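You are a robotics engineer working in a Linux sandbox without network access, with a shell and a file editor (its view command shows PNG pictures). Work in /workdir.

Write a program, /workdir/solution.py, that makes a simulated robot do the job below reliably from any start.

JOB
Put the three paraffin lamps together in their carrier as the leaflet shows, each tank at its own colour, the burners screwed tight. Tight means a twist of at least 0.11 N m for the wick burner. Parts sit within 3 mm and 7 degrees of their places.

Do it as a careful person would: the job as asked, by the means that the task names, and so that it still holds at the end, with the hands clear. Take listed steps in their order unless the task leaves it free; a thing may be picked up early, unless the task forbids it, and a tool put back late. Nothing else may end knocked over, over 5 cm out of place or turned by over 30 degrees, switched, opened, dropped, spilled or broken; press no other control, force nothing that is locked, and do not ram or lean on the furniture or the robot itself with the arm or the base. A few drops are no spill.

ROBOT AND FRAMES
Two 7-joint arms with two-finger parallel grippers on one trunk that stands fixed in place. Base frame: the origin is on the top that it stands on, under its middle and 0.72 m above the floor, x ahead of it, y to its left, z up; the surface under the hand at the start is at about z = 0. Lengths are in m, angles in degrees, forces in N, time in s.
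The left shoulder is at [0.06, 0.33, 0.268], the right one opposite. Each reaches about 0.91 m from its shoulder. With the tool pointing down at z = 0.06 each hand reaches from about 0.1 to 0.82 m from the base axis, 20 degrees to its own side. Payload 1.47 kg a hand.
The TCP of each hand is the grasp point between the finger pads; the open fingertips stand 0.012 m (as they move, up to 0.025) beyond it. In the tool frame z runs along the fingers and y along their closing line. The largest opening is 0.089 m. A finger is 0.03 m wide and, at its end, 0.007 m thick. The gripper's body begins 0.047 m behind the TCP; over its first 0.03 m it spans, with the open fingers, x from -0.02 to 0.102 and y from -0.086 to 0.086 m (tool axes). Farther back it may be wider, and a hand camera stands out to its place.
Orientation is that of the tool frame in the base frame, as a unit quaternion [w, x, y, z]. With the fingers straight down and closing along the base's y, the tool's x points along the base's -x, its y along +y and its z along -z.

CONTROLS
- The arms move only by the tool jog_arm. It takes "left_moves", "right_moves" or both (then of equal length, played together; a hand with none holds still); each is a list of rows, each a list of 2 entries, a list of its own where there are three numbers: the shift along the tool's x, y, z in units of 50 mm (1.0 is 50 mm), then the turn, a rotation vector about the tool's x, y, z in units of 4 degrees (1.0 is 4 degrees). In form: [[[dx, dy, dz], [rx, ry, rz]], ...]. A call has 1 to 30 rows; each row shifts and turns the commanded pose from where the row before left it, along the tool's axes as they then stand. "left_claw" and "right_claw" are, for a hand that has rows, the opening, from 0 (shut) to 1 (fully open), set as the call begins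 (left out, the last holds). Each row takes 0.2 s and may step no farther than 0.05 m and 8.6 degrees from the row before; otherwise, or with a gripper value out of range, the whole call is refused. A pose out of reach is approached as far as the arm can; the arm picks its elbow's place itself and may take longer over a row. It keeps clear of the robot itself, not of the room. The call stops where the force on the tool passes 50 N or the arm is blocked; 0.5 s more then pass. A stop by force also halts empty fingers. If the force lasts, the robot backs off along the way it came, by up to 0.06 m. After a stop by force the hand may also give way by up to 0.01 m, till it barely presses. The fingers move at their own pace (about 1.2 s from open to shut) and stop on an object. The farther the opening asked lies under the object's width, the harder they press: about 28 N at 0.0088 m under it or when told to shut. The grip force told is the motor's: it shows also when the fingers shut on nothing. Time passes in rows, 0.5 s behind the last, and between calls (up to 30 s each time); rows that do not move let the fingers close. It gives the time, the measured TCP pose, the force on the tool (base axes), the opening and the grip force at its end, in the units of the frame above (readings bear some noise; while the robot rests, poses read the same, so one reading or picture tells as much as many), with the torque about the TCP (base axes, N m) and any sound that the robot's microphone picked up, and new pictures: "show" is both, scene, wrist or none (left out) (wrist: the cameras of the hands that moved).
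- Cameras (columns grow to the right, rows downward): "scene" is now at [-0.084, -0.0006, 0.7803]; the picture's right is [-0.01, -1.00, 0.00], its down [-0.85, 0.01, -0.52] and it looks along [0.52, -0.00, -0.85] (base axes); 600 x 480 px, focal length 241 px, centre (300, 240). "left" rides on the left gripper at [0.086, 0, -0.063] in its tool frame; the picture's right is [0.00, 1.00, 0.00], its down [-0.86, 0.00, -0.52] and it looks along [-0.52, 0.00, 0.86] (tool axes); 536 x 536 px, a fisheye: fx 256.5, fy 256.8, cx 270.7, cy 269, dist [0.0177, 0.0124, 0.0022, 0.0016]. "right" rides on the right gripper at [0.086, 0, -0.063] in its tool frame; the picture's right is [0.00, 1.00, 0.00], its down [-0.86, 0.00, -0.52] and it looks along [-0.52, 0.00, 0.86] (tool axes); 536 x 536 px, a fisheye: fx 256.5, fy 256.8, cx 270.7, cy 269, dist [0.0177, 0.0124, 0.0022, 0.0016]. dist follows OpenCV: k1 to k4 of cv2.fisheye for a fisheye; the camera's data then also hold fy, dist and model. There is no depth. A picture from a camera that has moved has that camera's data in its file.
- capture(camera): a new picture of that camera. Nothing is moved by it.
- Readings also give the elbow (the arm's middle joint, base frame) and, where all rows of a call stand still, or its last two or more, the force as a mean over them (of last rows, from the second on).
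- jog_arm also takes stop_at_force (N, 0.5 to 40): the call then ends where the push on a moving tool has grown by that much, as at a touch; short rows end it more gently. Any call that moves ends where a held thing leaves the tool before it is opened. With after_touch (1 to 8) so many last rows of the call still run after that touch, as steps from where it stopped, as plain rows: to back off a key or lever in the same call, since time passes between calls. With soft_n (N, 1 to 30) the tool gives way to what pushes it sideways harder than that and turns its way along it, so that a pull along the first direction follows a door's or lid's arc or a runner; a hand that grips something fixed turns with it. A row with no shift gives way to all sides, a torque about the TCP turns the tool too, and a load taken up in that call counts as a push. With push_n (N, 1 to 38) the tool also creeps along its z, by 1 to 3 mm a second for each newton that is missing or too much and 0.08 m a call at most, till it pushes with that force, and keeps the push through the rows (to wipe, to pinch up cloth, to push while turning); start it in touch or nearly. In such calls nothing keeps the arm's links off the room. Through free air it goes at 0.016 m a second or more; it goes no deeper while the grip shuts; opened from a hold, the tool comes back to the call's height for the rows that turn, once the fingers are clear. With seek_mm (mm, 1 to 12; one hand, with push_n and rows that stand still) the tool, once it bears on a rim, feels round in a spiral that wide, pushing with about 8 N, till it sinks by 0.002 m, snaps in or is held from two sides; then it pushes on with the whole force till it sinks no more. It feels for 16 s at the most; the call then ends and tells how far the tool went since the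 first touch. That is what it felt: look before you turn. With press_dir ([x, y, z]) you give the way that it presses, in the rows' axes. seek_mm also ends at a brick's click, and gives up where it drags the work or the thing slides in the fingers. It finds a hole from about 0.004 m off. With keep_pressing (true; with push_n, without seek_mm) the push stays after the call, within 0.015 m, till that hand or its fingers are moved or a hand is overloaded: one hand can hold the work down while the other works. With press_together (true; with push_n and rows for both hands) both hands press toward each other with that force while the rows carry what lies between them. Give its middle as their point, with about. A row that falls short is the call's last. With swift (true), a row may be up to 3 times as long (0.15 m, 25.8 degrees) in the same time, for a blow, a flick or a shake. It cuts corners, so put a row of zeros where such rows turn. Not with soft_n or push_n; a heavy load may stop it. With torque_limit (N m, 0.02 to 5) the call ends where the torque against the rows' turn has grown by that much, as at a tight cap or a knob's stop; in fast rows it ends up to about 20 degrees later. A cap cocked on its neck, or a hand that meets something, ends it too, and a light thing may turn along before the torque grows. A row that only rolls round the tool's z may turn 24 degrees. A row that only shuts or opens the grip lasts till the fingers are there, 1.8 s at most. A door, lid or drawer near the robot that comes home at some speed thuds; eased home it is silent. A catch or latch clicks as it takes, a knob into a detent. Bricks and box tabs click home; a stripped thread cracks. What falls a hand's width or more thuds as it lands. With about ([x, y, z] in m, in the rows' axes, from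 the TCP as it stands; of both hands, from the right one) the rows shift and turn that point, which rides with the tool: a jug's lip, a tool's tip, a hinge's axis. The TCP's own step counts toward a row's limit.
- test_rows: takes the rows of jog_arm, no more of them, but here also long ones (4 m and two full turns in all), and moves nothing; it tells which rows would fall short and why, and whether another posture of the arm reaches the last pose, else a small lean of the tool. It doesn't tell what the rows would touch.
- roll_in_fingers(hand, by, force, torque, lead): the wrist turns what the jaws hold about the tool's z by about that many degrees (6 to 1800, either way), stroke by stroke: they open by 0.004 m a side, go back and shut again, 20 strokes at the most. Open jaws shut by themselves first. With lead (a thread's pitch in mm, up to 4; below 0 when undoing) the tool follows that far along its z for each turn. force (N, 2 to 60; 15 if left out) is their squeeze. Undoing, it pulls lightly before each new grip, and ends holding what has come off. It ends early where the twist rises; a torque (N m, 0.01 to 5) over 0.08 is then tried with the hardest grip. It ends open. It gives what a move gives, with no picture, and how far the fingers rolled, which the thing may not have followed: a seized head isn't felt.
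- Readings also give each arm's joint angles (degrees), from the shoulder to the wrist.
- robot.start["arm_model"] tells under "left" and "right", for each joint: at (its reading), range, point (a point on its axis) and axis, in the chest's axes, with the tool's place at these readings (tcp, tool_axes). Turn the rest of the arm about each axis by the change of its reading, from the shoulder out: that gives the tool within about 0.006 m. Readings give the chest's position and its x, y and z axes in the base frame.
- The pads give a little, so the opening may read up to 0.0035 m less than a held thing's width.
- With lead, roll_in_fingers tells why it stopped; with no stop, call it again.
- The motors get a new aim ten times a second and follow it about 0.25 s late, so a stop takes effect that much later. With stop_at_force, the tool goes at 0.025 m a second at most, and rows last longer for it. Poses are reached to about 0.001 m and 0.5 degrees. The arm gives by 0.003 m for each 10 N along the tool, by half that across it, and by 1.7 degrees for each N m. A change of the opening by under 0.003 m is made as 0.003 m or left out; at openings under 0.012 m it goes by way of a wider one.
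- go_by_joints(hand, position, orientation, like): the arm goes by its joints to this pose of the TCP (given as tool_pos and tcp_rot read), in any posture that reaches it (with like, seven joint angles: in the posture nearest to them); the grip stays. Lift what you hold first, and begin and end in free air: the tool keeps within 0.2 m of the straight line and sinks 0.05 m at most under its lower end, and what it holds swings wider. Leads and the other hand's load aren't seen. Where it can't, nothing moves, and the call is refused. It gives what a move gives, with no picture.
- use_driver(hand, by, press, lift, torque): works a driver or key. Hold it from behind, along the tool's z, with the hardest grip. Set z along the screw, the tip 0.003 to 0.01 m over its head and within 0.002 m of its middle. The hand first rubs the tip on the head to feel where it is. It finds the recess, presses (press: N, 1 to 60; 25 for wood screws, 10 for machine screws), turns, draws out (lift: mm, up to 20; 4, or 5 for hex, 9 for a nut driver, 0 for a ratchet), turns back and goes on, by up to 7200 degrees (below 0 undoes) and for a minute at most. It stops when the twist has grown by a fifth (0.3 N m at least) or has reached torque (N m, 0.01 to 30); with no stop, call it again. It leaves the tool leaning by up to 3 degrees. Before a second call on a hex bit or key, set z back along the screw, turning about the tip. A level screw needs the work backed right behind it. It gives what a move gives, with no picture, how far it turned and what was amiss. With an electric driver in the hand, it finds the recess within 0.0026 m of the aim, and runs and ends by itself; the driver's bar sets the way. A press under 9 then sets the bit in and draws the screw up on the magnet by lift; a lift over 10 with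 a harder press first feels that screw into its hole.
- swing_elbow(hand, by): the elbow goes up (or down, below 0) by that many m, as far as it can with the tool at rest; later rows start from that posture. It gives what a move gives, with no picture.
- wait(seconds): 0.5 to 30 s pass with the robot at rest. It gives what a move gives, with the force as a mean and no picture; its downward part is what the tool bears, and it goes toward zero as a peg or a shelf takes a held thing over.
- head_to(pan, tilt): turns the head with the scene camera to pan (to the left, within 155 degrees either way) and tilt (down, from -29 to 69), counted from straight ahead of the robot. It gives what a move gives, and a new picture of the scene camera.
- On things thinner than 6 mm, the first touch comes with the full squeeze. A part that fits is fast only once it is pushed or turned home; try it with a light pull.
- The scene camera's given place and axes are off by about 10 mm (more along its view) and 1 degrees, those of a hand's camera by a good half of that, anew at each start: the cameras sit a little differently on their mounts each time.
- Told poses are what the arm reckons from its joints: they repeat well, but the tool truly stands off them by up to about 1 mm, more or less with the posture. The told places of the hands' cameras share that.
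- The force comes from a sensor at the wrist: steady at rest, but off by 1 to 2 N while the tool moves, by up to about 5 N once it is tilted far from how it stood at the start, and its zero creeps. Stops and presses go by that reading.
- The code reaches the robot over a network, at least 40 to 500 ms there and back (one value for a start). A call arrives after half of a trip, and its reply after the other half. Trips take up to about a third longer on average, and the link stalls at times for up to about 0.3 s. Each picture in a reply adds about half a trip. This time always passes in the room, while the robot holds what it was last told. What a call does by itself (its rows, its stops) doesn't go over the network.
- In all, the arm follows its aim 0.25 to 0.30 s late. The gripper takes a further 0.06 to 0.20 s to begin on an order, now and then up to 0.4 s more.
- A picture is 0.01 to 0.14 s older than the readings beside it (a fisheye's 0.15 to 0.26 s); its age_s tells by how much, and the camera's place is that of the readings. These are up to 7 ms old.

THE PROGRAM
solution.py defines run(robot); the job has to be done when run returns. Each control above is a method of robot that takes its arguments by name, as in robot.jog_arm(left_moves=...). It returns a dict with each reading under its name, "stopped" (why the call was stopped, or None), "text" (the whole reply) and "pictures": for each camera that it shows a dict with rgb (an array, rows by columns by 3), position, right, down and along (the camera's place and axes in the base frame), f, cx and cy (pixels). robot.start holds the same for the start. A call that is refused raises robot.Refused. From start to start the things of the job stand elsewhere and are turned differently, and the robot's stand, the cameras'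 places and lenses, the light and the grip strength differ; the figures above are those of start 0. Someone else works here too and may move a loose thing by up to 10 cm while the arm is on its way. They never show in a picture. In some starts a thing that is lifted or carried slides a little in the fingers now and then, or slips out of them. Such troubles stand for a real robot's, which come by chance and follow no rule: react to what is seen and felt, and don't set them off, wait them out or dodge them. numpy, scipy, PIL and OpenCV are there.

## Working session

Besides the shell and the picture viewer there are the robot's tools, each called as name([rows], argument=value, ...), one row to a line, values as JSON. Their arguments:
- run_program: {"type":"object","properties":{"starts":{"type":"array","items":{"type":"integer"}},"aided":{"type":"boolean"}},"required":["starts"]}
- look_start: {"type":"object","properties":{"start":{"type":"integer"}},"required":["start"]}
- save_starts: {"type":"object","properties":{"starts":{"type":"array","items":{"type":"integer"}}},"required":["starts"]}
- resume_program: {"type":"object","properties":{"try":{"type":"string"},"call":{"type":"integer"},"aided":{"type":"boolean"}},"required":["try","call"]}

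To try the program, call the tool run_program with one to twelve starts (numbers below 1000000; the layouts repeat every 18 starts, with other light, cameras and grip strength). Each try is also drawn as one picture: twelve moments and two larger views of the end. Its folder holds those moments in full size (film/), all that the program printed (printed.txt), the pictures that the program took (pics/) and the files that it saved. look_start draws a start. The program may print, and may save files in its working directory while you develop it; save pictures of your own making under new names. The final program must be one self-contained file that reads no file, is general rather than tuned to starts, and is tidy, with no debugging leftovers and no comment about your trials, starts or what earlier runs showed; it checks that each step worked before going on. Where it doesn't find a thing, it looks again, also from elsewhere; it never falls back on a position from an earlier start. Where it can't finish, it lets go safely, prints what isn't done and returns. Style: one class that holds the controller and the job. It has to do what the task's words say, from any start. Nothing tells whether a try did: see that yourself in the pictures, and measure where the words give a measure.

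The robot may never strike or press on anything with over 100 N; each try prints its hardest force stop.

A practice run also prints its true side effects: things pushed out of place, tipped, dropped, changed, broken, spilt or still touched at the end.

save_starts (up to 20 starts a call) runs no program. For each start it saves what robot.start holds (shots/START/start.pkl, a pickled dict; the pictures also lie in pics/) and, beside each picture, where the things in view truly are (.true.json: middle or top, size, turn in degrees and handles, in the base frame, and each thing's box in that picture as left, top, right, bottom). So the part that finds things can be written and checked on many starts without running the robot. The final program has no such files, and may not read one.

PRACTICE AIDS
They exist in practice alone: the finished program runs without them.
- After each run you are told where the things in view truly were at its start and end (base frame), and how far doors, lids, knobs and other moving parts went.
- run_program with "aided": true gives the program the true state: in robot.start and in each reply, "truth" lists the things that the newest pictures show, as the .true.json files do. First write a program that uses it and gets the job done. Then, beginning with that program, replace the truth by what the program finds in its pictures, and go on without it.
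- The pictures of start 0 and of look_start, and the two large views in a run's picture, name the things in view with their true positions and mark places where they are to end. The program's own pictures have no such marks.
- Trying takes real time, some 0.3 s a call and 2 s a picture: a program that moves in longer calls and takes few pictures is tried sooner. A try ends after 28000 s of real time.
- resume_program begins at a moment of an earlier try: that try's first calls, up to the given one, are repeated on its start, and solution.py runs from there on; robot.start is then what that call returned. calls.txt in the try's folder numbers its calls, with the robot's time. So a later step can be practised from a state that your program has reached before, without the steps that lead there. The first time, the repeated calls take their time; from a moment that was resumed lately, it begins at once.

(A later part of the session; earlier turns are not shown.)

run_program(starts=[56,57,59,60,61,62,63,64,65,66,68,71], aided=true)

```text
start 56: the program ran to its end; ended at 327 s after 122 calls; force stops 0; side effects: none; picture: runs/016_start56/film.png
truly, at the start (base frame, m): lamp carrier middle [0.31, 0.065, 0.026], turned -90.0 degrees; red lamp tank middle [0.413, 0.548, 0.023], turned -132.0 degrees; flame dome middle [0.244, -0.414, 0.013], turned -11.0 degrees; glass chimney middle [0.442, -0.263, 0.056], turned -33.0 degrees; reflector middle [0.261, -0.337, 0.055], turned -90.0 degrees; green lamp tank middle [0.599, 0.485, 0.023], turned -67.0 degrees; flame dome middle [0.326, -0.126, 0.013], turned -41.0 degrees; glass chimney middle [0.35, -0.253, 0.056], turned -90.0 degrees; reflector middle [0.349, -0.337, 0.055], turned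 -90.0 degrees; blue lamp tank middle [0.288, 0.487, 0.031], turned 176.0 degrees; flame dome middle [0.4, 0.014, 0.013], turned 66.0 degrees; glass chimney middle [0.178, -0.327, 0.048], turned 64.0 degrees; reflector middle [0.437, -0.337, 0.055], turned -90.0 degrees; wick burner middle [0.262, 0.343, 0.041], turned -90.0 degrees; wick burner middle [0.389, 0.4, 0.024], turned 141.0 degrees; wick burner middle [0.505, 0.386, 0.016], turned 75.0 degrees
truly, at the end (base frame, m): lamp carrier middle [0.31, 0.065, 0.026], turned -90.0 degrees; red lamp tank middle [0.312, 0.161, 0.037], turned -90.0 degrees; flame dome middle [0.244, -0.414, 0.013], turned -11.0 degrees; glass chimney middle [0.442, -0.263, 0.056], turned -33.0 degrees; reflector middle [0.261, -0.337, 0.055], turned -90.0 degrees; green lamp tank middle [0.589, 0.23, 0.026], turned 176.0 degrees; flame dome middle [0.326, -0.126, 0.013], turned -41.0 degrees; glass chimney middle [0.35, -0.253, 0.056], turned -90.0 degrees; reflector middle [0.349, -0.337, 0.055], turned -90.0 degrees; blue lamp tank middle [0.311, -0.032, 0.037], turned -90.0 degrees; flame dome middle [0.4, 0.014, 0.013], turned 66.0 degrees; glass chimney middle [0.178, -0.327, 0.048], turned 64.0 degrees; reflector middle [0.437, -0.337, 0.055], turned -90.0 degrees; wick burner middle [0.262, 0.343, 0.041], turned -90.0 degrees; wick burner middle [0.391, 0.403, 0.024], turned 123.0 degrees; wick burner middle [0.497, 0.425, 0.016], turned -14.0 degrees
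Giving up: a tank can't be put in
Not done: tank of the green lamp, burner of the red lamp, burner of the green lamp, burner of the blue lamp, dome of the red lamp, dome of the green lamp, dome of the blue lamp, reflector of the red lamp, reflector of the green lamp, reflector of the blue lamp, chimney of the red lamp, chimney of the green lamp, chimney of the blue lamp
real 1979 sim 326.9 calls 122 DROP 81 green tank [0.51 0.37 0.07]; LOST 84 green tank; SEARCH 85 {'green tank': 1}; -> 95 {}; NOPLAN 95 green tank; NOPLAN 95 green tank; PUSH 95 green tank; SEARCH 99 {'red tank': 1}; -> 103 {}; NOPLAN 120 green tank; NOPLAN 120 green tank; PUSH 120 green tank; NOPLAN 120 green tank; NOPLAN 120 green tank; PUSH 120 green tank; NOPLAN 120 green tank; NOPLAN 120 green tank; PUSH 120 green tank; NOPLAN 120 green tank; NOPLAN 120 green tank; PUSH 120 green tank; NOPLAN 120 green tank; NOPLAN 120 green tank; PUSH 120 green tank; NOPLAN 120 green tank; NOPLAN 120 green tank; PUSH 120 green tank; NOPLAN 120 green tank; NOPLAN 120 green tank; PUSH 120 green tank; NOPLAN 120 green tank; NOPLAN 120 green tank; PUSH 120 green tank; NOPLAN 120 green tank; NOPLAN 120 green tank; PUSH 120 green tank; NOPLAN 120 green tank; NOPLAN 120 green tank; PUSH 120 green tank; NOPLAN 120 green tank; NOPLAN 120 green tank; PUSH 120 green tank; NOPLAN 120 green tank; NOPLAN 120 green tank; PUSH 120 green tank

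start 57: the program ran to its end; ended at 1710 s after 587 calls; force stops 0; side effects: none; picture: runs/016_start57/film.png
truly, at the start (base frame, m): lamp carrier middle [0.26, 0.115, 0.026], turned -90.0 degrees; red lamp tank middle [0.322, 0.581, 0.027], turned -26.0 degrees; flame dome middle [0.349, 0.038, 0.013], turned 172.0 degrees; glass chimney middle [0.056, -0.22, 0.048], turned 139.0 degrees; reflector middle [0.211, -0.287, 0.055], turned -90.0 degrees; green lamp tank middle [0.449, 0.572, 0.029], turned 43.0 degrees; flame dome middle [0.465, -0.335, 0.013], turned 154.0 degrees; glass chimney middle [0.3, -0.203, 0.056], turned -90.0 degrees; reflector middle [0.299, -0.287, 0.055], turned -90.0 degrees; blue lamp tank middle [0.206, 0.567, 0.029], turned 103.0 degrees; flame dome middle [0.344, -0.068, 0.013], turned 166.0 degrees; glass chimney middle [0.455, -0.403, 0.048], turned 34.0 degrees; reflector middle [0.387, -0.287, 0.055], turned -90.0 degrees; wick burner middle [0.234, 0.4, 0.041], turned -89.0 degrees; wick burner middle [0.322, 0.401, 0.041], turned -89.0 degrees; wick burner middle [0.492, 0.401, 0.016], turned 54.0 degrees
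truly, at the end (base frame, m): lamp carrier middle [0.259, 0.115, 0.026], turned -90.0 degrees; red lamp tank middle [0.261, 0.211, 0.037], turned -89.0 degrees; flame dome middle [0.255, 0.211, 0.084], turned 172.0 degrees; glass chimney middle [0.255, 0.211, 0.119], turned 79.0 degrees; reflector middle [0.211, -0.287, 0.055], turned -90.0 degrees; green lamp tank middle [0.26, 0.115, 0.037], turned -89.0 degrees; flame dome middle [0.255, 0.02, 0.084], turned 172.0 degrees; glass chimney middle [0.255, 0.02, 0.119], turned -99.0 degrees; reflector middle [0.299, -0.287, 0.055], turned -90.0 degrees; blue lamp tank middle [0.26, 0.02, 0.037], turned -89.0 degrees; flame dome middle [0.255, 0.116, 0.084], turned -175.0 degrees; glass chimney middle [0.255, 0.116, 0.119], turned 101.0 degrees; reflector middle [0.387, -0.287, 0.055], turned -90.0 degrees; wick burner middle [0.255, 0.02, 0.063], turned 173.0 degrees; wick burner middle [0.255, 0.115, 0.063], turned -146.0 degrees; wick burner middle [0.256, 0.211, 0.063], turned 36.0 degrees
The three lamps are put together.
real 6574 sim 1710.1 calls 587 SEARCH 80 {'green tank': 1}; -> 85 {}; RETAKE 169 red burner; NOPLAN 230 reflector; SEARCH 237 {'reflector': 1}; -> 297 {'reflector': 1}; SEARCH 303 {'reflector': 2}; -> 358 {'reflector': 2}; NOPLAN 358 reflector; NOPLAN 366 reflector; PUSH 366 reflector; NOPLAN 366 reflector; NOPLAN 371 reflector; PUSH 371 reflector; NOPLAN 371 reflector; NOPLAN 376 reflector; PUSH 376 reflector; NOPLAN 376 reflector; NOPLAN 381 reflector; PUSH 381 reflector; NOPLAN 381 reflector; NOPLAN 386 reflector; PUSH 386 reflector; NOPLAN 386 reflector; NOPLAN 391 reflector; PUSH 391 reflector; NOPLAN 391 reflector; NOPLAN 396 reflector; PUSH 396 reflector; NOPLAN 396 reflector; NOPLAN 401 reflector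; PUSH 401 reflector; NOPLAN 401 reflector; NOPLAN 406 reflector; PUSH 406 reflector; NOPLAN 406 reflector; NOPLAN 411 reflector; PUSH 411 reflector; NOPLAN 411 reflector; NOPLAN 416 reflector; PUSH 416 reflector; NOPLAN 416 reflector; NOPLAN 421 reflector; PUSH 421 reflector; NOPLAN 421 reflector; NOPLAN 426 reflect

start 59: the program did not end by itself; ended at 848 s after 252 calls; force stops 0; side effects: none; picture: runs/016_start59/film.png
truly, at the start (base frame, m): lamp carrier middle [0.26, 0.115, 0.026], turned -90.0 degrees; red lamp tank middle [0.285, 0.5, 0.031], turned -91.0 degrees; flame dome middle [0.288, -0.075, 0.013], turned -10.0 degrees; glass chimney middle [0.217, -0.381, 0.048], turned -69.0 degrees; reflector middle [0.211, -0.287, 0.055], turned -90.0 degrees; green lamp tank middle [0.397, 0.488, 0.031], turned -20.0 degrees; flame dome middle [0.2, -0.206, 0.021], turned 47.0 degrees; glass chimney middle [0.3, -0.203, 0.056], turned -90.0 degrees; reflector middle [0.299, -0.287, 0.055], turned -90.0 degrees; blue lamp tank middle [0.176, 0.523, 0.031], turned 143.0 degrees; flame dome middle [0.523, -0.222, 0.013], turned 97.0 degrees; glass chimney middle [0.551, -0.317, 0.048], turned -43.0 degrees; reflector middle [0.387, -0.287, 0.055], turned -90.0 degrees; wick burner middle [0.194, 0.402, 0.041], turned -91.0 degrees; wick burner middle [0.325, 0.341, 0.019], turned 103.0 degrees; wick burner middle [0.37, 0.399, 0.041], turned -91.0 degrees
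truly, at the end (base frame, m): lamp carrier middle [0.26, 0.115, 0.026], turned -90.0 degrees; red lamp tank middle [0.261, 0.211, 0.037], turned -89.0 degrees; flame dome middle [0.255, 0.211, 0.084], turned -11.0 degrees; glass chimney middle [0.217, -0.381, 0.048], turned -69.0 degrees; reflector middle [0.211, -0.287, 0.055], turned -90.0 degrees; green lamp tank middle [0.261, 0.115, 0.037], turned -89.0 degrees; flame dome middle [0.257, 0.114, 0.084], turned 69.0 degrees; glass chimney middle [0.3, -0.203, 0.056], turned -90.0 degrees; reflector middle [0.299, -0.287, 0.055], turned -90.0 degrees; blue lamp tank middle [0.261, 0.019, 0.037], turned -88.0 degrees; flame dome middle [0.491, -0.106, 0.014], turned -22.0 degrees; glass chimney middle [0.551, -0.317, 0.048], turned -43.0 degrees; reflector middle [0.387, -0.287, 0.055], turned -90.0 degrees; wick burner middle [0.256, 0.019, 0.063], turned -168.0 degrees; wick burner middle [0.256, 0.211, 0.063], turned -28.0 degrees; wick burner middle [0.256, 0.115, 0.063], turned -145.0 degrees
truly, parts that move: left curtain slides from 0 (shut) to 566 (open) mm: 480.9 at the start, 480.9 to 480.9 on the way, 480.9 at the end

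start 60: the program ran to its end; ended at 1038 s after 251 calls; force stops 1, the hardest at 50 N; side effects: none; picture: runs/016_start60/film.png
truly, at the start (base frame, m): lamp carrier middle [0.26, -0.085, 0.026], turned -90.0 degrees; red lamp tank middle [0.315, 0.325, 0.031], turned -92.0 degrees; flame dome middle [0.201, -0.644, 0.013], turned -40.0 degrees; glass chimney middle [0.119, -0.618, 0.048], turned -169.0 degrees; reflector middle [0.211, -0.487, 0.055], turned -90.0 degrees; green lamp tank middle [0.457, 0.313, 0.028], turned -26.0 degrees; flame dome middle [0.466, -0.598, 0.013], turned -36.0 degrees; glass chimney middle [0.3, -0.403, 0.056], turned -90.0 degrees; reflector middle [0.299, -0.487, 0.055], turned -90.0 degrees; blue lamp tank middle [0.227, 0.328, 0.031], turned -92.0 degrees; flame dome middle [0.349, -0.209, 0.013], turned 168.0 degrees; glass chimney middle [0.567, -0.443, 0.048], turned 47.0 degrees; reflector middle [0.387, -0.487, 0.055], turned -90.0 degrees; wick burner middle [0.223, 0.228, 0.041], turned -92.0 degrees; wick burner middle [0.372, 0.113, 0.016], turned 11.0 degrees; wick burner middle [0.399, 0.222, 0.041], turned -92.0 degrees
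truly, at the end (base frame, m): lamp carrier middle [0.26, -0.085, 0.026], turned -90.0 degrees; red lamp tank middle [0.315, 0.325, 0.031], turned -92.0 degrees; flame dome middle [0.201, -0.644, 0.013], turned -40.0 degrees; glass chimney middle [0.119, -0.618, 0.048], turned -169.0 degrees; reflector middle [0.211, -0.487, 0.055], turned -90.0 degrees; green lamp tank middle [0.261, -0.085, 0.037], turned -90.0 degrees; flame dome middle [0.466, -0.598, 0.013], turned -36.0 degrees; glass chimney middle [0.3, -0.403, 0.056], turned -90.0 degrees; reflector middle [0.299, -0.487, 0.055], turned -90.0 degrees; blue lamp tank middle [0.246, 0.283, 0.031], turned -94.0 degrees; flame dome middle [0.349, -0.209, 0.013], turned 168.0 degrees; glass chimney middle [0.567, -0.443, 0.048], turned 47.0 degrees; reflector middle [0.387, -0.487, 0.055], turned -90.0 degrees; wick burner middle [0.223, 0.228, 0.041], turned -92.0 degrees; wick burner middle [0.372, 0.113, 0.016], turned 11.0 degrees; wick burner middle [0.399, 0.222, 0.041], turned -92.0 degrees
Giving up: a tank can't be put in
Not done: tank of the red lamp, tank of the blue lamp, burner of the red lamp, burner of the green lamp, burner of the blue lamp, dome of the red lamp, dome of the green lamp, dome of the blue lamp, reflector of the red lamp, reflector of the green lamp, reflector of the blue lamp, chimney of the red lamp, chimney of the green lamp, chimney of the blue lamp
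real 3834 sim 1037.7 calls 251 STOPPED 5 go_by_joints stopped (right hand): the force on the tool passed its limit at 50 N (; NOROUTE 5 right; missing {'dome': 1}; DROP 61 blue tank [0.24 0.28 0.08]; LOST 64 blue tank; SEARCH 65 {'blue tank': 1, 'dome': 1}; -> 107 {}; NOPLAN 107 blue tank; NOPLAN 120 blue tank; NOPLAN 137 red tank; NOPLAN 143 red tank; PUSH 143 red tank; NOPLAN 143 blue tank; NOPLAN 152 blue tank; NOPLAN 152 red tank; NOPLAN 158 red tank; PUSH 158 red tank; NOPLAN 158 blue tank; NOPLAN 167 blue tank; NOPLAN 167 red tank; NOPLAN 173 red tank; PUSH 173 red tank; NOPLAN 173 blue tank; NOPLAN 182 blue tank; NOPLAN 182 red tank; NOPLAN 188 red tank; PUSH 188 red tank; NOPLAN 188 blue tank; NOPLAN 197 blue tank; NOPLAN 197 red tank; NOPLAN 203 red tank; PUSH 203 red tank; NOPLAN 203 blue tank; NOPLAN 212 blue tank; NOPLAN 212 red tank; NOPLAN 218 red tank; PUSH 218 red tank; NOPLAN 218 blue tank; NOPLAN 227 blue tank; NOPLAN 227 red tank; NOPLAN 233 red tank; PUSH 233 red tank; NOPLAN 233 blue tank; NOPLA

start 61: the program ran to its end; ended at 3124 s after 1139 calls; force stops 0; side effects: none; picture: runs/016_start61/film.png
truly, at the start (base frame, m): lamp carrier middle [0.31, -0.085, 0.026], turned -90.0 degrees; red lamp tank middle [0.387, 0.425, 0.023], turned -20.0 degrees; flame dome middle [0.357, -0.582, 0.013], turned 3.0 degrees; glass chimney middle [0.147, -0.593, 0.048], turned 3.0 degrees; reflector middle [0.261, -0.487, 0.055], turned -90.0 degrees; green lamp tank middle [0.492, 0.35, 0.029], turned 144.0 degrees; flame dome middle [0.437, -0.4, 0.021], turned -130.0 degrees; glass chimney middle [0.35, -0.403, 0.056], turned -90.0 degrees; reflector middle [0.349, -0.487, 0.055], turned -90.0 degrees; blue lamp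 tank middle [0.284, 0.336, 0.031], turned -170.0 degrees; flame dome middle [0.395, -0.285, 0.013], turned 83.0 degrees; glass chimney middle [0.628, -0.536, 0.048], turned 27.0 degrees; reflector middle [0.437, -0.487, 0.055], turned -90.0 degrees; wick burner middle [0.262, 0.193, 0.041], turned -90.0 degrees; wick burner middle [0.35, 0.193, 0.041], turned -90.0 degrees; wick burner middle [0.507, 0.138, 0.016], turned -32.0 degrees
truly, at the end (base frame, m): lamp carrier middle [0.31, -0.085, 0.026], turned -90.0 degrees; red lamp tank middle [0.311, 0.011, 0.037], turned -88.0 degrees; flame dome middle [0.246, -0.139, 0.013], turned 60.0 degrees; glass chimney middle [0.21, -0.111, 0.021], turned -82.0 degrees; reflector middle [0.22, -0.436, 0.011], turned -98.0 degrees; green lamp tank middle [0.311, -0.085, 0.037], turned -90.0 degrees; flame dome middle [0.306, 0.012, 0.084], turned -61.0 degrees; glass chimney middle [0.306, 0.011, 0.119], turned -33.0 degrees; reflector middle [0.338, 0.012, 0.083], turned -88.0 degrees; blue lamp tank middle [0.311, -0.181, 0.037], turned -88.0 degrees; flame dome middle [0.305, -0.181, 0.084], turned -34.0 degrees; glass chimney middle [0.305, -0.182, 0.119], turned 150.0 degrees; reflector middle [0.338, -0.086, 0.083], turned -90.0 degrees; wick burner middle [0.306, -0.181, 0.063], turned -127.0 degrees; wick burner middle [0.305, -0.085, 0.063], turned -130.0 degrees; wick burner middle [0.306, 0.011, 0.063], turned -65.0 degrees
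The three lamps are put together.
real 12728 sim 3124.2 calls 1139 DROP 74 green tank [0.49 0.35 0.03]; LOST 77 green tank; SEARCH 78 {'green tank': 1}; -> 82 {}; REFUSED 158 go_by_joints; REFUSED 159 go_by_joints; REFUSED 160 go_by_joints; NOROUTE 160 left; REFUSED 161 go_by_joints; REFUSED 162 go_by_joints; REFUSED 163 go_by_joints; NOROUTE 163 left; REFUSED 164 go_by_joints; REFUSED 165 go_by_joints; REFUSED 166 go_by_joints; NOROUTE 166 left; REFUSED 167 go_by_joints; REFUSED 168 go_by_joints; REFUSED 169 go_by_joints; NOROUTE 169 left; RETAKE 192 red burner; DROP 212 dome [ 0.36 -0.18  0.14]; LOST 215 dome; SEARCH 216 {'dome': 1}; -> 220 {}; STOPPED 261 jog_arm stopped in row 4 (right hand): the held thing left the tool; the comma; LOST 262 dome; SEARCH 263 {'dome': 1}; -> 269 {}; DROP 281 dome [ 0.34 -0.42  0.14]; LOST 284 dome; SEARCH 285 {'dome': 1}; -> 290 {}; REFUSED 294 go_by_joints; REFUSED 295 go_by_joints; REFUSED 296 go_by_joints; NOROUTE 296 left; DROP 386 reflector [ 0.26 -0.49  0.04]; LOST 389 reflector; SEARCH 390 {'reflector': 1};

start 62: the program ran to its end; ended at 1461 s after 551 calls; force stops 0; side effects: none; picture: runs/016_start62/film.png
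truly, at the start (base frame, m): lamp carrier middle [0.26, -0.035, 0.026], turned -90.0 degrees; red lamp tank middle [0.301, 0.343, 0.031], turned -90.0 degrees; flame dome middle [0.2, -0.548, 0.013], turned -79.0 degrees; glass chimney middle [0.532, -0.401, 0.048], turned 100.0 degrees; reflector middle [0.211, -0.437, 0.055], turned -90.0 degrees; green lamp tank middle [0.452, 0.343, 0.027], turned -108.0 degrees; flame dome middle [0.338, -0.284, 0.021], turned 57.0 degrees; glass chimney middle [0.3, -0.353, 0.056], turned -90.0 degrees; reflector middle [0.299, -0.437, 0.055], turned -90.0 degrees; blue lamp tank middle [0.209, 0.39, 0.031], turned 92.0 degrees; flame dome middle [0.134, -0.459, 0.013], turned 67.0 degrees; glass chimney middle [0.53, -0.327, 0.048], turned 112.0 degrees; reflector middle [0.387, -0.437, 0.055], turned -90.0 degrees; wick burner middle [0.184, 0.293, 0.024], turned 33.0 degrees; wick burner middle [0.329, 0.133, 0.016], turned -170.0 degrees; wick burner middle [0.388, 0.243, 0.041], turned -90.0 degrees
truly, at the end (base frame, m): lamp carrier middle [0.26, -0.035, 0.026], turned -90.0 degrees; red lamp tank middle [0.262, 0.06, 0.037], turned -90.0 degrees; flame dome middle [0.257, -0.035, 0.084], turned -12.0 degrees; glass chimney middle [0.257, -0.034, 0.119], turned 159.0 degrees; reflector middle [0.289, -0.131, 0.083], turned -90.0 degrees; green lamp tank middle [0.262, -0.034, 0.037], turned -90.0 degrees; flame dome middle [0.257, 0.061, 0.084], turned 113.0 degrees; glass chimney middle [0.257, 0.06, 0.119], turned -10.0 degrees; reflector middle [0.289, 0.06, 0.083], turned -90.0 degrees; blue lamp tank middle [0.261, -0.131, 0.037], turned -90.0 degrees; flame dome middle [0.255, -0.132, 0.084], turned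 -134.0 degrees; glass chimney middle [0.256, -0.132, 0.119], turned -62.0 degrees; reflector middle [0.289, -0.034, 0.083], turned -90.0 degrees; wick burner middle [0.257, 0.06, 0.063], turned -174.0 degrees; wick burner middle [0.256, -0.034, 0.063], turned 5.0 degrees; wick burner middle [0.256, -0.131, 0.063], turned -143.0 degrees
The three lamps are put together.
real 5912 sim 1460.8 calls 551 STOPPED 133 jog_arm stopped in row 4 (left hand): the held thing left the tool; the comman; LOST 134 burner; SEARCH 135 {'burner': 1}; -> 140 {}; RETAKE 158 green burner; RETAKE 187 red burner; SEARCH 237 {'dome': 1}; -> 243 {}; DROP 301 reflector [ 0.21 -0.44  0.08]; LOST 304 reflector; SEARCH 305 {'reflector': 1}; -> 309 {}; rim 321 reflector 15; rim 325 reflector 14; rim 329 reflector 18; DROP 402 chimney [ 0.53 -0.33  0.12]; LOST 405 chimney; SEARCH 406 {'chimney': 1}; -> 410 {}; rim 468 chimney 19; tipped 482; RETAKE 497 blue reflector; tipped 510; RETAKE 510 blue reflector; rim 535 chimney 19

start 63: the program did not end by itself; ended at 654 s after 222 calls; force stops 0; side effects: lamp burner on the floor; picture: runs/016_start63/film.png
truly, at the start (base frame, m): lamp carrier middle [0.31, -0.035, 0.026], turned -90.0 degrees; red lamp tank middle [0.352, 0.383, 0.031], turned -81.0 degrees; flame dome middle [0.564, -0.388, 0.013], turned 49.0 degrees; glass chimney middle [0.378, -0.234, 0.048], turned -48.0 degrees; reflector middle [0.261, -0.437, 0.055], turned -90.0 degrees; green lamp tank middle [0.502, 0.416, 0.026], turned -75.0 degrees; flame dome middle [0.195, -0.408, 0.013], turned 103.0 degrees; glass chimney middle [0.35, -0.353, 0.056], turned -90.0 degrees; reflector middle [0.349, -0.437, 0.055], turned -90.0 degrees; blue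 lamp tank middle [0.239, 0.372, 0.031], turned -54.0 degrees; flame dome middle [0.399, 0.015, 0.013], turned -117.0 degrees; glass chimney middle [0.26, -0.524, 0.048], turned -169.0 degrees; reflector middle [0.437, -0.437, 0.055], turned -90.0 degrees; wick burner middle [0.278, 0.27, 0.041], turned -81.0 degrees; wick burner middle [0.425, 0.179, 0.016], turned -104.0 degrees; wick burner middle [0.498, 0.277, 0.019], turned -116.0 degrees
truly, at the end (base frame, m): lamp carrier middle [0.31, -0.035, 0.026], turned -90.0 degrees; red lamp tank middle [0.312, 0.062, 0.037], turned -91.0 degrees; flame dome middle [0.564, -0.388, 0.013], turned 49.0 degrees; glass chimney middle [0.378, -0.234, 0.048], turned -48.0 degrees; reflector middle [0.261, -0.437, 0.055], turned -90.0 degrees; green lamp tank middle [0.311, -0.035, 0.037], turned -89.0 degrees; flame dome middle [0.195, -0.408, 0.013], turned 103.0 degrees; glass chimney middle [0.35, -0.353, 0.056], turned -90.0 degrees; reflector middle [0.349, -0.437, 0.055], turned -90.0 degrees; blue lamp tank middle [0.31, -0.131, 0.037], turned -89.0 degrees; flame dome middle [0.399, 0.015, 0.013], turned -117.0 degrees; glass chimney middle [0.26, -0.524, 0.048], turned -169.0 degrees; reflector middle [0.437, -0.437, 0.055], turned -90.0 degrees; wick burner middle [0.305, -0.131, 0.063], turned -118.0 degrees; wick burner middle [0.306, -0.035, 0.063], turned -37.0 degrees; wick burner middle [0.555, 1.095, -0.704], turned 69.0 degrees

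start 64: the program did not end by itself; ended at 456 s after 156 calls; force stops 0; side effects: none; picture: runs/016_start64/film.png
truly, at the start (base frame, m): lamp carrier middle [0.31, 0.015, 0.026], turned -90.0 degrees; red lamp tank middle [0.374, 0.43, 0.031], turned -121.0 degrees; flame dome middle [0.41, -0.133, 0.013], turned 73.0 degrees; glass chimney middle [0.131, -0.491, 0.048], turned 144.0 degrees; reflector middle [0.261, -0.387, 0.055], turned -90.0 degrees; green lamp tank middle [0.461, 0.416, 0.031], turned -172.0 degrees; flame dome middle [0.571, -0.239, 0.013], turned 138.0 degrees; glass chimney middle [0.35, -0.303, 0.056], turned -90.0 degrees; reflector middle [0.349, -0.387, 0.055], turned -90.0 degrees; blue lamp tank middle [0.249, 0.466, 0.03], turned -125.0 degrees; flame dome middle [0.32, -0.476, 0.013], turned 169.0 degrees; glass chimney middle [0.426, -0.288, 0.056], turned 178.0 degrees; reflector middle [0.437, -0.387, 0.055], turned -90.0 degrees; wick burner middle [0.264, 0.305, 0.041], turned -89.0 degrees; wick burner middle [0.379, 0.256, 0.02], turned -25.0 degrees; wick burner middle [0.509, 0.382, 0.016], turned -157.0 degrees
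truly, at the end (base frame, m): lamp carrier middle [0.31, 0.015, 0.026], turned -90.0 degrees; red lamp tank middle [0.312, 0.11, 0.037], turned -90.0 degrees; flame dome middle [0.41, -0.133, 0.013], turned 73.0 degrees; glass chimney middle [0.131, -0.491, 0.048], turned 144.0 degrees; reflector middle [0.261, -0.387, 0.055], turned -90.0 degrees; green lamp tank middle [0.311, 0.015, 0.037], turned -90.0 degrees; flame dome middle [0.571, -0.239, 0.013], turned 138.0 degrees; glass chimney middle [0.35, -0.303, 0.056], turned -90.0 degrees; reflector middle [0.349, -0.387, 0.055], turned -90.0 degrees; blue lamp tank middle [0.311, -0.082, 0.037], turned -90.0 degrees; flame dome middle [0.32, -0.476, 0.013], turned 169.0 degrees; glass chimney middle [0.426, -0.288, 0.056], turned 178.0 degrees; reflector middle [0.437, -0.387, 0.055], turned -90.0 degrees; wick burner middle [0.306, -0.082, 0.063], turned -104.0 degrees; wick burner middle [0.306, 0.015, 0.063], turned 171.0 degrees; wick burner middle [0.535, 0.314, 0.026], turned -25.0 degrees

start 65: the program ran to its end; ended at 2571 s after 1019 calls; force stops 0; side effects: none; picture: runs/016_start65/film.png
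truly, at the start (base frame, m): lamp carrier middle [0.315, -0.037, 0.026], turned -90.0 degrees; red lamp tank middle [0.355, 0.441, 0.027], turned -47.0 degrees; flame dome middle [0.453, -0.516, 0.013], turned -34.0 degrees; glass chimney middle [0.556, -0.396, 0.048], turned -73.0 degrees; reflector middle [0.261, -0.437, 0.055], turned -90.0 degrees; green lamp tank middle [0.579, 0.273, 0.023], turned -155.0 degrees; flame dome middle [0.414, -0.313, 0.021], turned 50.0 degrees; glass chimney middle [0.35, -0.353, 0.056], turned -90.0 degrees; reflector middle [0.349, -0.437, 0.055], turned -90.0 degrees; blue lamp tank middle [0.223, 0.422, 0.031], turned 158.0 degrees; flame dome middle [0.374, -0.572, 0.013], turned 164.0 degrees; glass chimney middle [0.523, -0.529, 0.048], turned 98.0 degrees; reflector middle [0.437, -0.437, 0.055], turned -90.0 degrees; wick burner middle [0.24, 0.264, 0.041], turned -93.0 degrees; wick burner middle [0.328, 0.26, 0.041], turned -93.0 degrees; wick burner middle [0.384, 0.313, 0.024], turned 127.0 degrees
truly, at the end (base frame, m): lamp carrier middle [0.316, -0.036, 0.026], turned -90.0 degrees; red lamp tank middle [0.317, 0.06, 0.037], turned -89.0 degrees; flame dome middle [0.311, -0.036, 0.084], turned 46.0 degrees; glass chimney middle [0.311, -0.037, 0.119], turned 161.0 degrees; reflector middle [0.279, -0.218, 0.002], turned -52.0 degrees; green lamp tank middle [0.317, -0.037, 0.037], turned -89.0 degrees; flame dome middle [0.312, 0.059, 0.084], turned 92.0 degrees; glass chimney middle [0.312, -0.132, 0.119], turned 60.0 degrees; reflector middle [0.343, 0.061, 0.083], turned -89.0 degrees; blue lamp tank middle [0.317, -0.132, 0.037], turned -89.0 degrees; flame dome middle [0.311, -0.132, 0.084],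 turned -116.0 degrees; glass chimney middle [0.312, 0.059, 0.119], turned 178.0 degrees; reflector middle [0.341, -0.037, 0.082], turned 91.0 degrees; wick burner middle [0.312, -0.037, 0.063], turned -137.0 degrees; wick burner middle [0.312, -0.132, 0.063], turned -129.0 degrees; wick burner middle [0.311, 0.06, 0.063], turned 74.0 degrees
The three lamps are put together.
real 9961 sim 2571.3 calls 1019 DROP 62 blue tank [0.22 0.42 0.06]; LOST 65 blue tank; SEARCH 66 {'blue tank': 1}; -> 70 {}; DROP 151 burner [0.24 0.26 0.08]; LOST 154 burner; SEARCH 155 {'burner': 1}; -> 159 {}; RETAKE 174 green burner; RETAKE 197 red burner; DROP 270 reflector [ 0.3  -0.18  0.1 ]; LOST 273 reflector; SEARCH 274 {'reflector': 1}; -> 327 {'reflector': 1}; DROP 355 reflector [ 0.44 -0.44  0.08]; LOST 358 reflector; SEARCH 359 {'reflector': 2}; -> 413 {'reflector': 1}; DROP 424 reflector [ 0.43 -0.44  0.06]; LOST 427 reflector; SEARCH 428 {'reflector': 2}; -> 433 {}; DROP 441 reflector [ 0.39 -0.23  0.1 ]; LOST 444 reflector; SEARCH 445 {'reflector': 1}; -> 498 {'reflector': 1}; SEARCH 509 {'reflector': 2}; -> 566 {'reflector': 2}; SEARCH 566 {'reflector': 2}; -> 613 {'reflector': 1}; NOPLAN 613 reflector; NOPLAN 624 reflector; PUSH 624 reflector; SEARCH 633 {'reflector': 2}; -> 637 {}; MISSED 646 reflector; SEARCH 656 {'reflector': 1}; -> 710 {'reflector': 1}; MISSED 721 reflector; STOPPED 734 go_by_j

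start 66: the program did not end by itself; ended at 329 s after 144 calls; force stops 0; side effects: none; picture: runs/016_start66/film.png
truly, at the start (base frame, m): lamp carrier middle [0.26, 0.115, 0.026], turned -90.0 degrees; red lamp tank middle [0.301, 0.496, 0.031], turned -90.0 degrees; flame dome middle [0.265, -0.145, 0.021], turned -171.0 degrees; glass chimney middle [0.555, -0.279, 0.048], turned -37.0 degrees; reflector middle [0.211, -0.287, 0.055], turned -90.0 degrees; green lamp tank middle [0.448, 0.504, 0.028], turned -22.0 degrees; flame dome middle [0.356, -0.226, 0.021], turned -127.0 degrees; glass chimney middle [0.3, -0.203, 0.056], turned -90.0 degrees; reflector middle [0.299, -0.287, 0.055], turned -90.0 degrees; blue lamp tank middle [0.199, 0.513, 0.031], turned 31.0 degrees; flame dome middle [0.179, -0.404, 0.013], turned -99.0 degrees; glass chimney middle [0.065, -0.222, 0.048], turned 175.0 degrees; reflector middle [0.387, -0.287, 0.055], turned -90.0 degrees; wick burner middle [0.2, 0.443, 0.024], turned -114.0 degrees; wick burner middle [0.294, 0.441, 0.024], turned -108.0 degrees; wick burner middle [0.454, 0.414, 0.016], turned 75.0 degrees
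truly, at the end (base frame, m): lamp carrier middle [0.26, 0.115, 0.026], turned -90.0 degrees; red lamp tank middle [0.261, 0.211, 0.037], turned -90.0 degrees; flame dome middle [0.265, -0.145, 0.021], turned -171.0 degrees; glass chimney middle [0.555, -0.279, 0.048], turned -37.0 degrees; reflector middle [0.211, -0.287, 0.055], turned -90.0 degrees; green lamp tank middle [0.261, 0.115, 0.037], turned -90.0 degrees; flame dome middle [0.356, -0.226, 0.021], turned -127.0 degrees; glass chimney middle [0.3, -0.203, 0.056], turned -90.0 degrees; reflector middle [0.299, -0.287, 0.055], turned -90.0 degrees; blue lamp tank middle [0.261, 0.019, 0.037], turned -90.0 degrees; flame dome middle [0.179, -0.404, 0.013], turned -99.0 degrees; glass chimney middle [0.065, -0.222, 0.048], turned 175.0 degrees; reflector middle [0.387, -0.287, 0.055], turned -90.0 degrees; wick burner middle [0.219, 0.5, 0.034], turned 72.0 degrees; wick burner middle [0.294, 0.441, 0.024], turned -108.0 degrees; wick burner middle [0.454, 0.414, 0.016], turned 75.0 degrees

start 68: the program ran to its end; ended at 1518 s after 657 calls; force stops 0; side effects: none; picture: runs/016_start68/film.png
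truly, at the start (base frame, m): lamp carrier middle [0.31, -0.035, 0.026], turned -90.0 degrees; red lamp tank middle [0.358, 0.468, 0.023], turned 131.0 degrees; flame dome middle [0.571, -0.363, 0.013], turned -124.0 degrees; glass chimney middle [0.599, -0.529, 0.048], turned 37.0 degrees; reflector middle [0.261, -0.437, 0.055], turned -90.0 degrees; green lamp tank middle [0.49, 0.416, 0.027], turned 71.0 degrees; flame dome middle [0.184, -0.386, 0.013], turned -76.0 degrees; glass chimney middle [0.35, -0.353, 0.056], turned -90.0 degrees; reflector middle [0.349, -0.437, 0.055], turned -90.0 degrees; blue lamp tank middle [0.237, 0.336, 0.031], turned -84.0 degrees; flame dome middle [0.371, -0.556, 0.013], turned 122.0 degrees; glass chimney middle [0.525, -0.449, 0.048], turned 126.0 degrees; reflector middle [0.437, -0.437, 0.055], turned -90.0 degrees; wick burner middle [0.262, 0.243, 0.041], turned -90.0 degrees; wick burner middle [0.378, 0.293, 0.024], turned 161.0 degrees; wick burner middle [0.492, 0.201, 0.016], turned -49.0 degrees
truly, at the end (base frame, m): lamp carrier middle [0.31, -0.035, 0.026], turned -90.0 degrees; red lamp tank middle [0.311, 0.061, 0.037], turned -89.0 degrees; flame dome middle [0.305, 0.061, 0.084], turned -67.0 degrees; glass chimney middle [0.305, -0.13, 0.119], turned 97.0 degrees; reflector middle [0.239, -0.314, 0.01], turned -91.0 degrees; green lamp tank middle [0.311, -0.035, 0.037], turned -89.0 degrees; flame dome middle [0.306, -0.131, 0.084], turned -15.0 degrees; glass chimney middle [0.305, 0.061, 0.119], turned -29.0 degrees; reflector middle [0.432, -0.487, 0.007], turned -46.0 degrees; blue lamp tank middle [0.31, -0.131, 0.037], turned -89.0 degrees; flame dome middle [0.305, -0.035, 0.084], turned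 -158.0 degrees; glass chimney middle [0.305, -0.035, 0.119], turned -174.0 degrees; reflector middle [0.339, 0.062, 0.083], turned -90.0 degrees; wick burner middle [0.305, -0.131, 0.063], turned -108.0 degrees; wick burner middle [0.306, -0.035, 0.063], turned 41.0 degrees; wick burner middle [0.306, 0.061, 0.063], turned -96.0 degrees
The three lamps are put together.
real 5940 sim 1518.2 calls 657 DROP 84 green tank [0.42 0.23 0.08]; LOST 87 green tank; SEARCH 88 {'green tank': 1}; -> 93 {}; SEARCH 154 {'burner': 1}; -> 160 {}; RETAKE 197 red burner; DROP 234 dome [ 0.54 -0.31  0.14]; LOST 237 dome; SEARCH 238 {'dome': 1}; -> 243 {}; DROP 307 reflector [ 0.28 -0.32  0.1 ]; LOST 310 reflector; SEARCH 311 {'reflector': 1}; -> 317 {}; DROP 324 reflector [ 0.35 -0.44  0.08]; LOST 327 reflector; SEARCH 328 {'reflector': 1}; -> 333 {}; DROP 356 reflector [ 0.35 -0.44  0.06]; LOST 359 reflector; SEARCH 360 {'reflector': 1}; -> 365 {}; DROP 373 reflector [ 0.35 -0.44  0.08]; LOST 376 reflector; SEARCH 377 {'reflector': 1}; -> 382 {}; DROP 390 reflector [ 0.35 -0.38  0.1 ]; LOST 393 reflector; SEARCH 394 {'reflector': 1}; -> 399 {}; SEARCH 408 {'reflector': 1}; -> 413 {}; NOPLAN 413 reflector; SEARCH 422 {'reflector': 1}; -> 427 {}; NOPLAN 427 reflector; SEARCH 432 {'reflector': 1}; -> 437 {}; NOPLAN 437 reflector; SEARCH 442 {'reflector': 1}; -> 447 {}; SEARCH 456 {'reflector': 1}; -> 5

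start 71: the program ran to its end; ended at 1425 s after 616 calls; force stops 0; side effects: none; picture: runs/016_start71/film.png
truly, at the start (base frame, m): lamp carrier middle [0.31, -0.035, 0.026], turned -90.0 degrees; red lamp tank middle [0.398, 0.412, 0.028], turned -2.0 degrees; flame dome middle [0.289, -0.35, 0.021], turned -45.0 degrees; glass chimney middle [0.399, -0.15, 0.048], turned -82.0 degrees; reflector middle [0.261, -0.437, 0.055], turned -90.0 degrees; green lamp tank middle [0.511, 0.333, 0.027], turned -132.0 degrees; flame dome middle [0.175, -0.45, 0.013], turned -87.0 degrees; glass chimney middle [0.35, -0.353, 0.056], turned -90.0 degrees; reflector middle [0.349, -0.437, 0.055], turned -90.0 degrees; blue lamp tank middle [0.247, 0.419, 0.028], turned 165.0 degrees; flame dome middle [0.404, -0.295, 0.021], turned -42.0 degrees; glass chimney middle [0.586, -0.311, 0.021], turned -67.0 degrees; reflector middle [0.437, -0.437, 0.055], turned -90.0 degrees; wick burner middle [0.24, 0.299, 0.024], turned 54.0 degrees; wick burner middle [0.35, 0.243, 0.041], turned -90.0 degrees; wick burner middle [0.438, 0.243, 0.041], turned -90.0 degrees
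truly, at the end (base frame, m): lamp carrier middle [0.31, -0.035, 0.026], turned -90.0 degrees; red lamp tank middle [0.312, 0.061, 0.037], turned -89.0 degrees; flame dome middle [0.307, -0.036, 0.084], turned 10.0 degrees; glass chimney middle [0.306, 0.062, 0.119], turned -62.0 degrees; reflector middle [0.338, -0.035, 0.083], turned -90.0 degrees; green lamp tank middle [0.312, -0.035, 0.037], turned -90.0 degrees; flame dome middle [0.306, -0.131, 0.084], turned 12.0 degrees; glass chimney middle [0.306, -0.036, 0.119], turned -24.0 degrees; reflector middle [0.338, 0.062, 0.083], turned -90.0 degrees; blue lamp tank middle [0.311, -0.131, 0.037], turned -90.0 degrees; flame dome middle [0.306, 0.061, 0.084], turned 5.0 degrees; glass chimney middle [0.305, -0.131, 0.119], turned -99.0 degrees; reflector middle [0.337, -0.131, 0.083], turned -91.0 degrees; wick burner middle [0.306, 0.061, 0.063], turned -127.0 degrees; wick burner middle [0.306, -0.035, 0.063], turned -153.0 degrees; wick burner middle [0.306, -0.131, 0.063], turned -127.0 degrees
truly, parts that move: left curtain slides from 0 (shut) to 566 (open) mm: 480.9 at the start, 480.9 to 480.9 on the way, 480.9 at the end
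The three lamps are put together.
real 5966 sim 1425.3 calls 616 rim 117 burner 26; rim 121 burner 26; rim 125 burner 27; rim 129 burner 28; rim 133 burner 27; rim 137 burner 28; rim 141 burner 27; rim 145 burner 28; rim 149 burner 26; rim 153 burner 28; rim 159 burner 28; rim 163 burner 28; rim 167 burner 28; rim 171 burner 29; rim 175 burner 28; rim 179 burner 29; rim 183 burner 29; rim 187 burner 29; rim 191 burner 28; rim 195 burner 28; MISSED 230 burner; MISSED 257 burner; SEARCH 261 {'burner': 1}; -> 265 {}; DROP 274 burner [0.22 0.25 0.08]; LOST 277 burner; SEARCH 278 {'burner': 1}; -> 282 {}; STOPPED 290 jog_arm stopped in row 4 (left hand): the held thing left the tool; the comman; LOST 291 burner; SEARCH 292 {'burner': 1}; -> 299 {}; RETAKE 316 red burner; DROP 334 dome [ 0.41 -0.3   0.05]; LOST 337 dome; SEARCH 338 {'dome': 1}; -> 342 {}; DROP 418 reflector [ 0.44 -0.44  0.05]; LOST 421 reflector; SEARCH 422 {'reflector': 1}; -> 427 {}; STOPPED 466 jog_arm stopped in row 3 (right hand): the held thing left the tool; the comma; DROP 466 re
```

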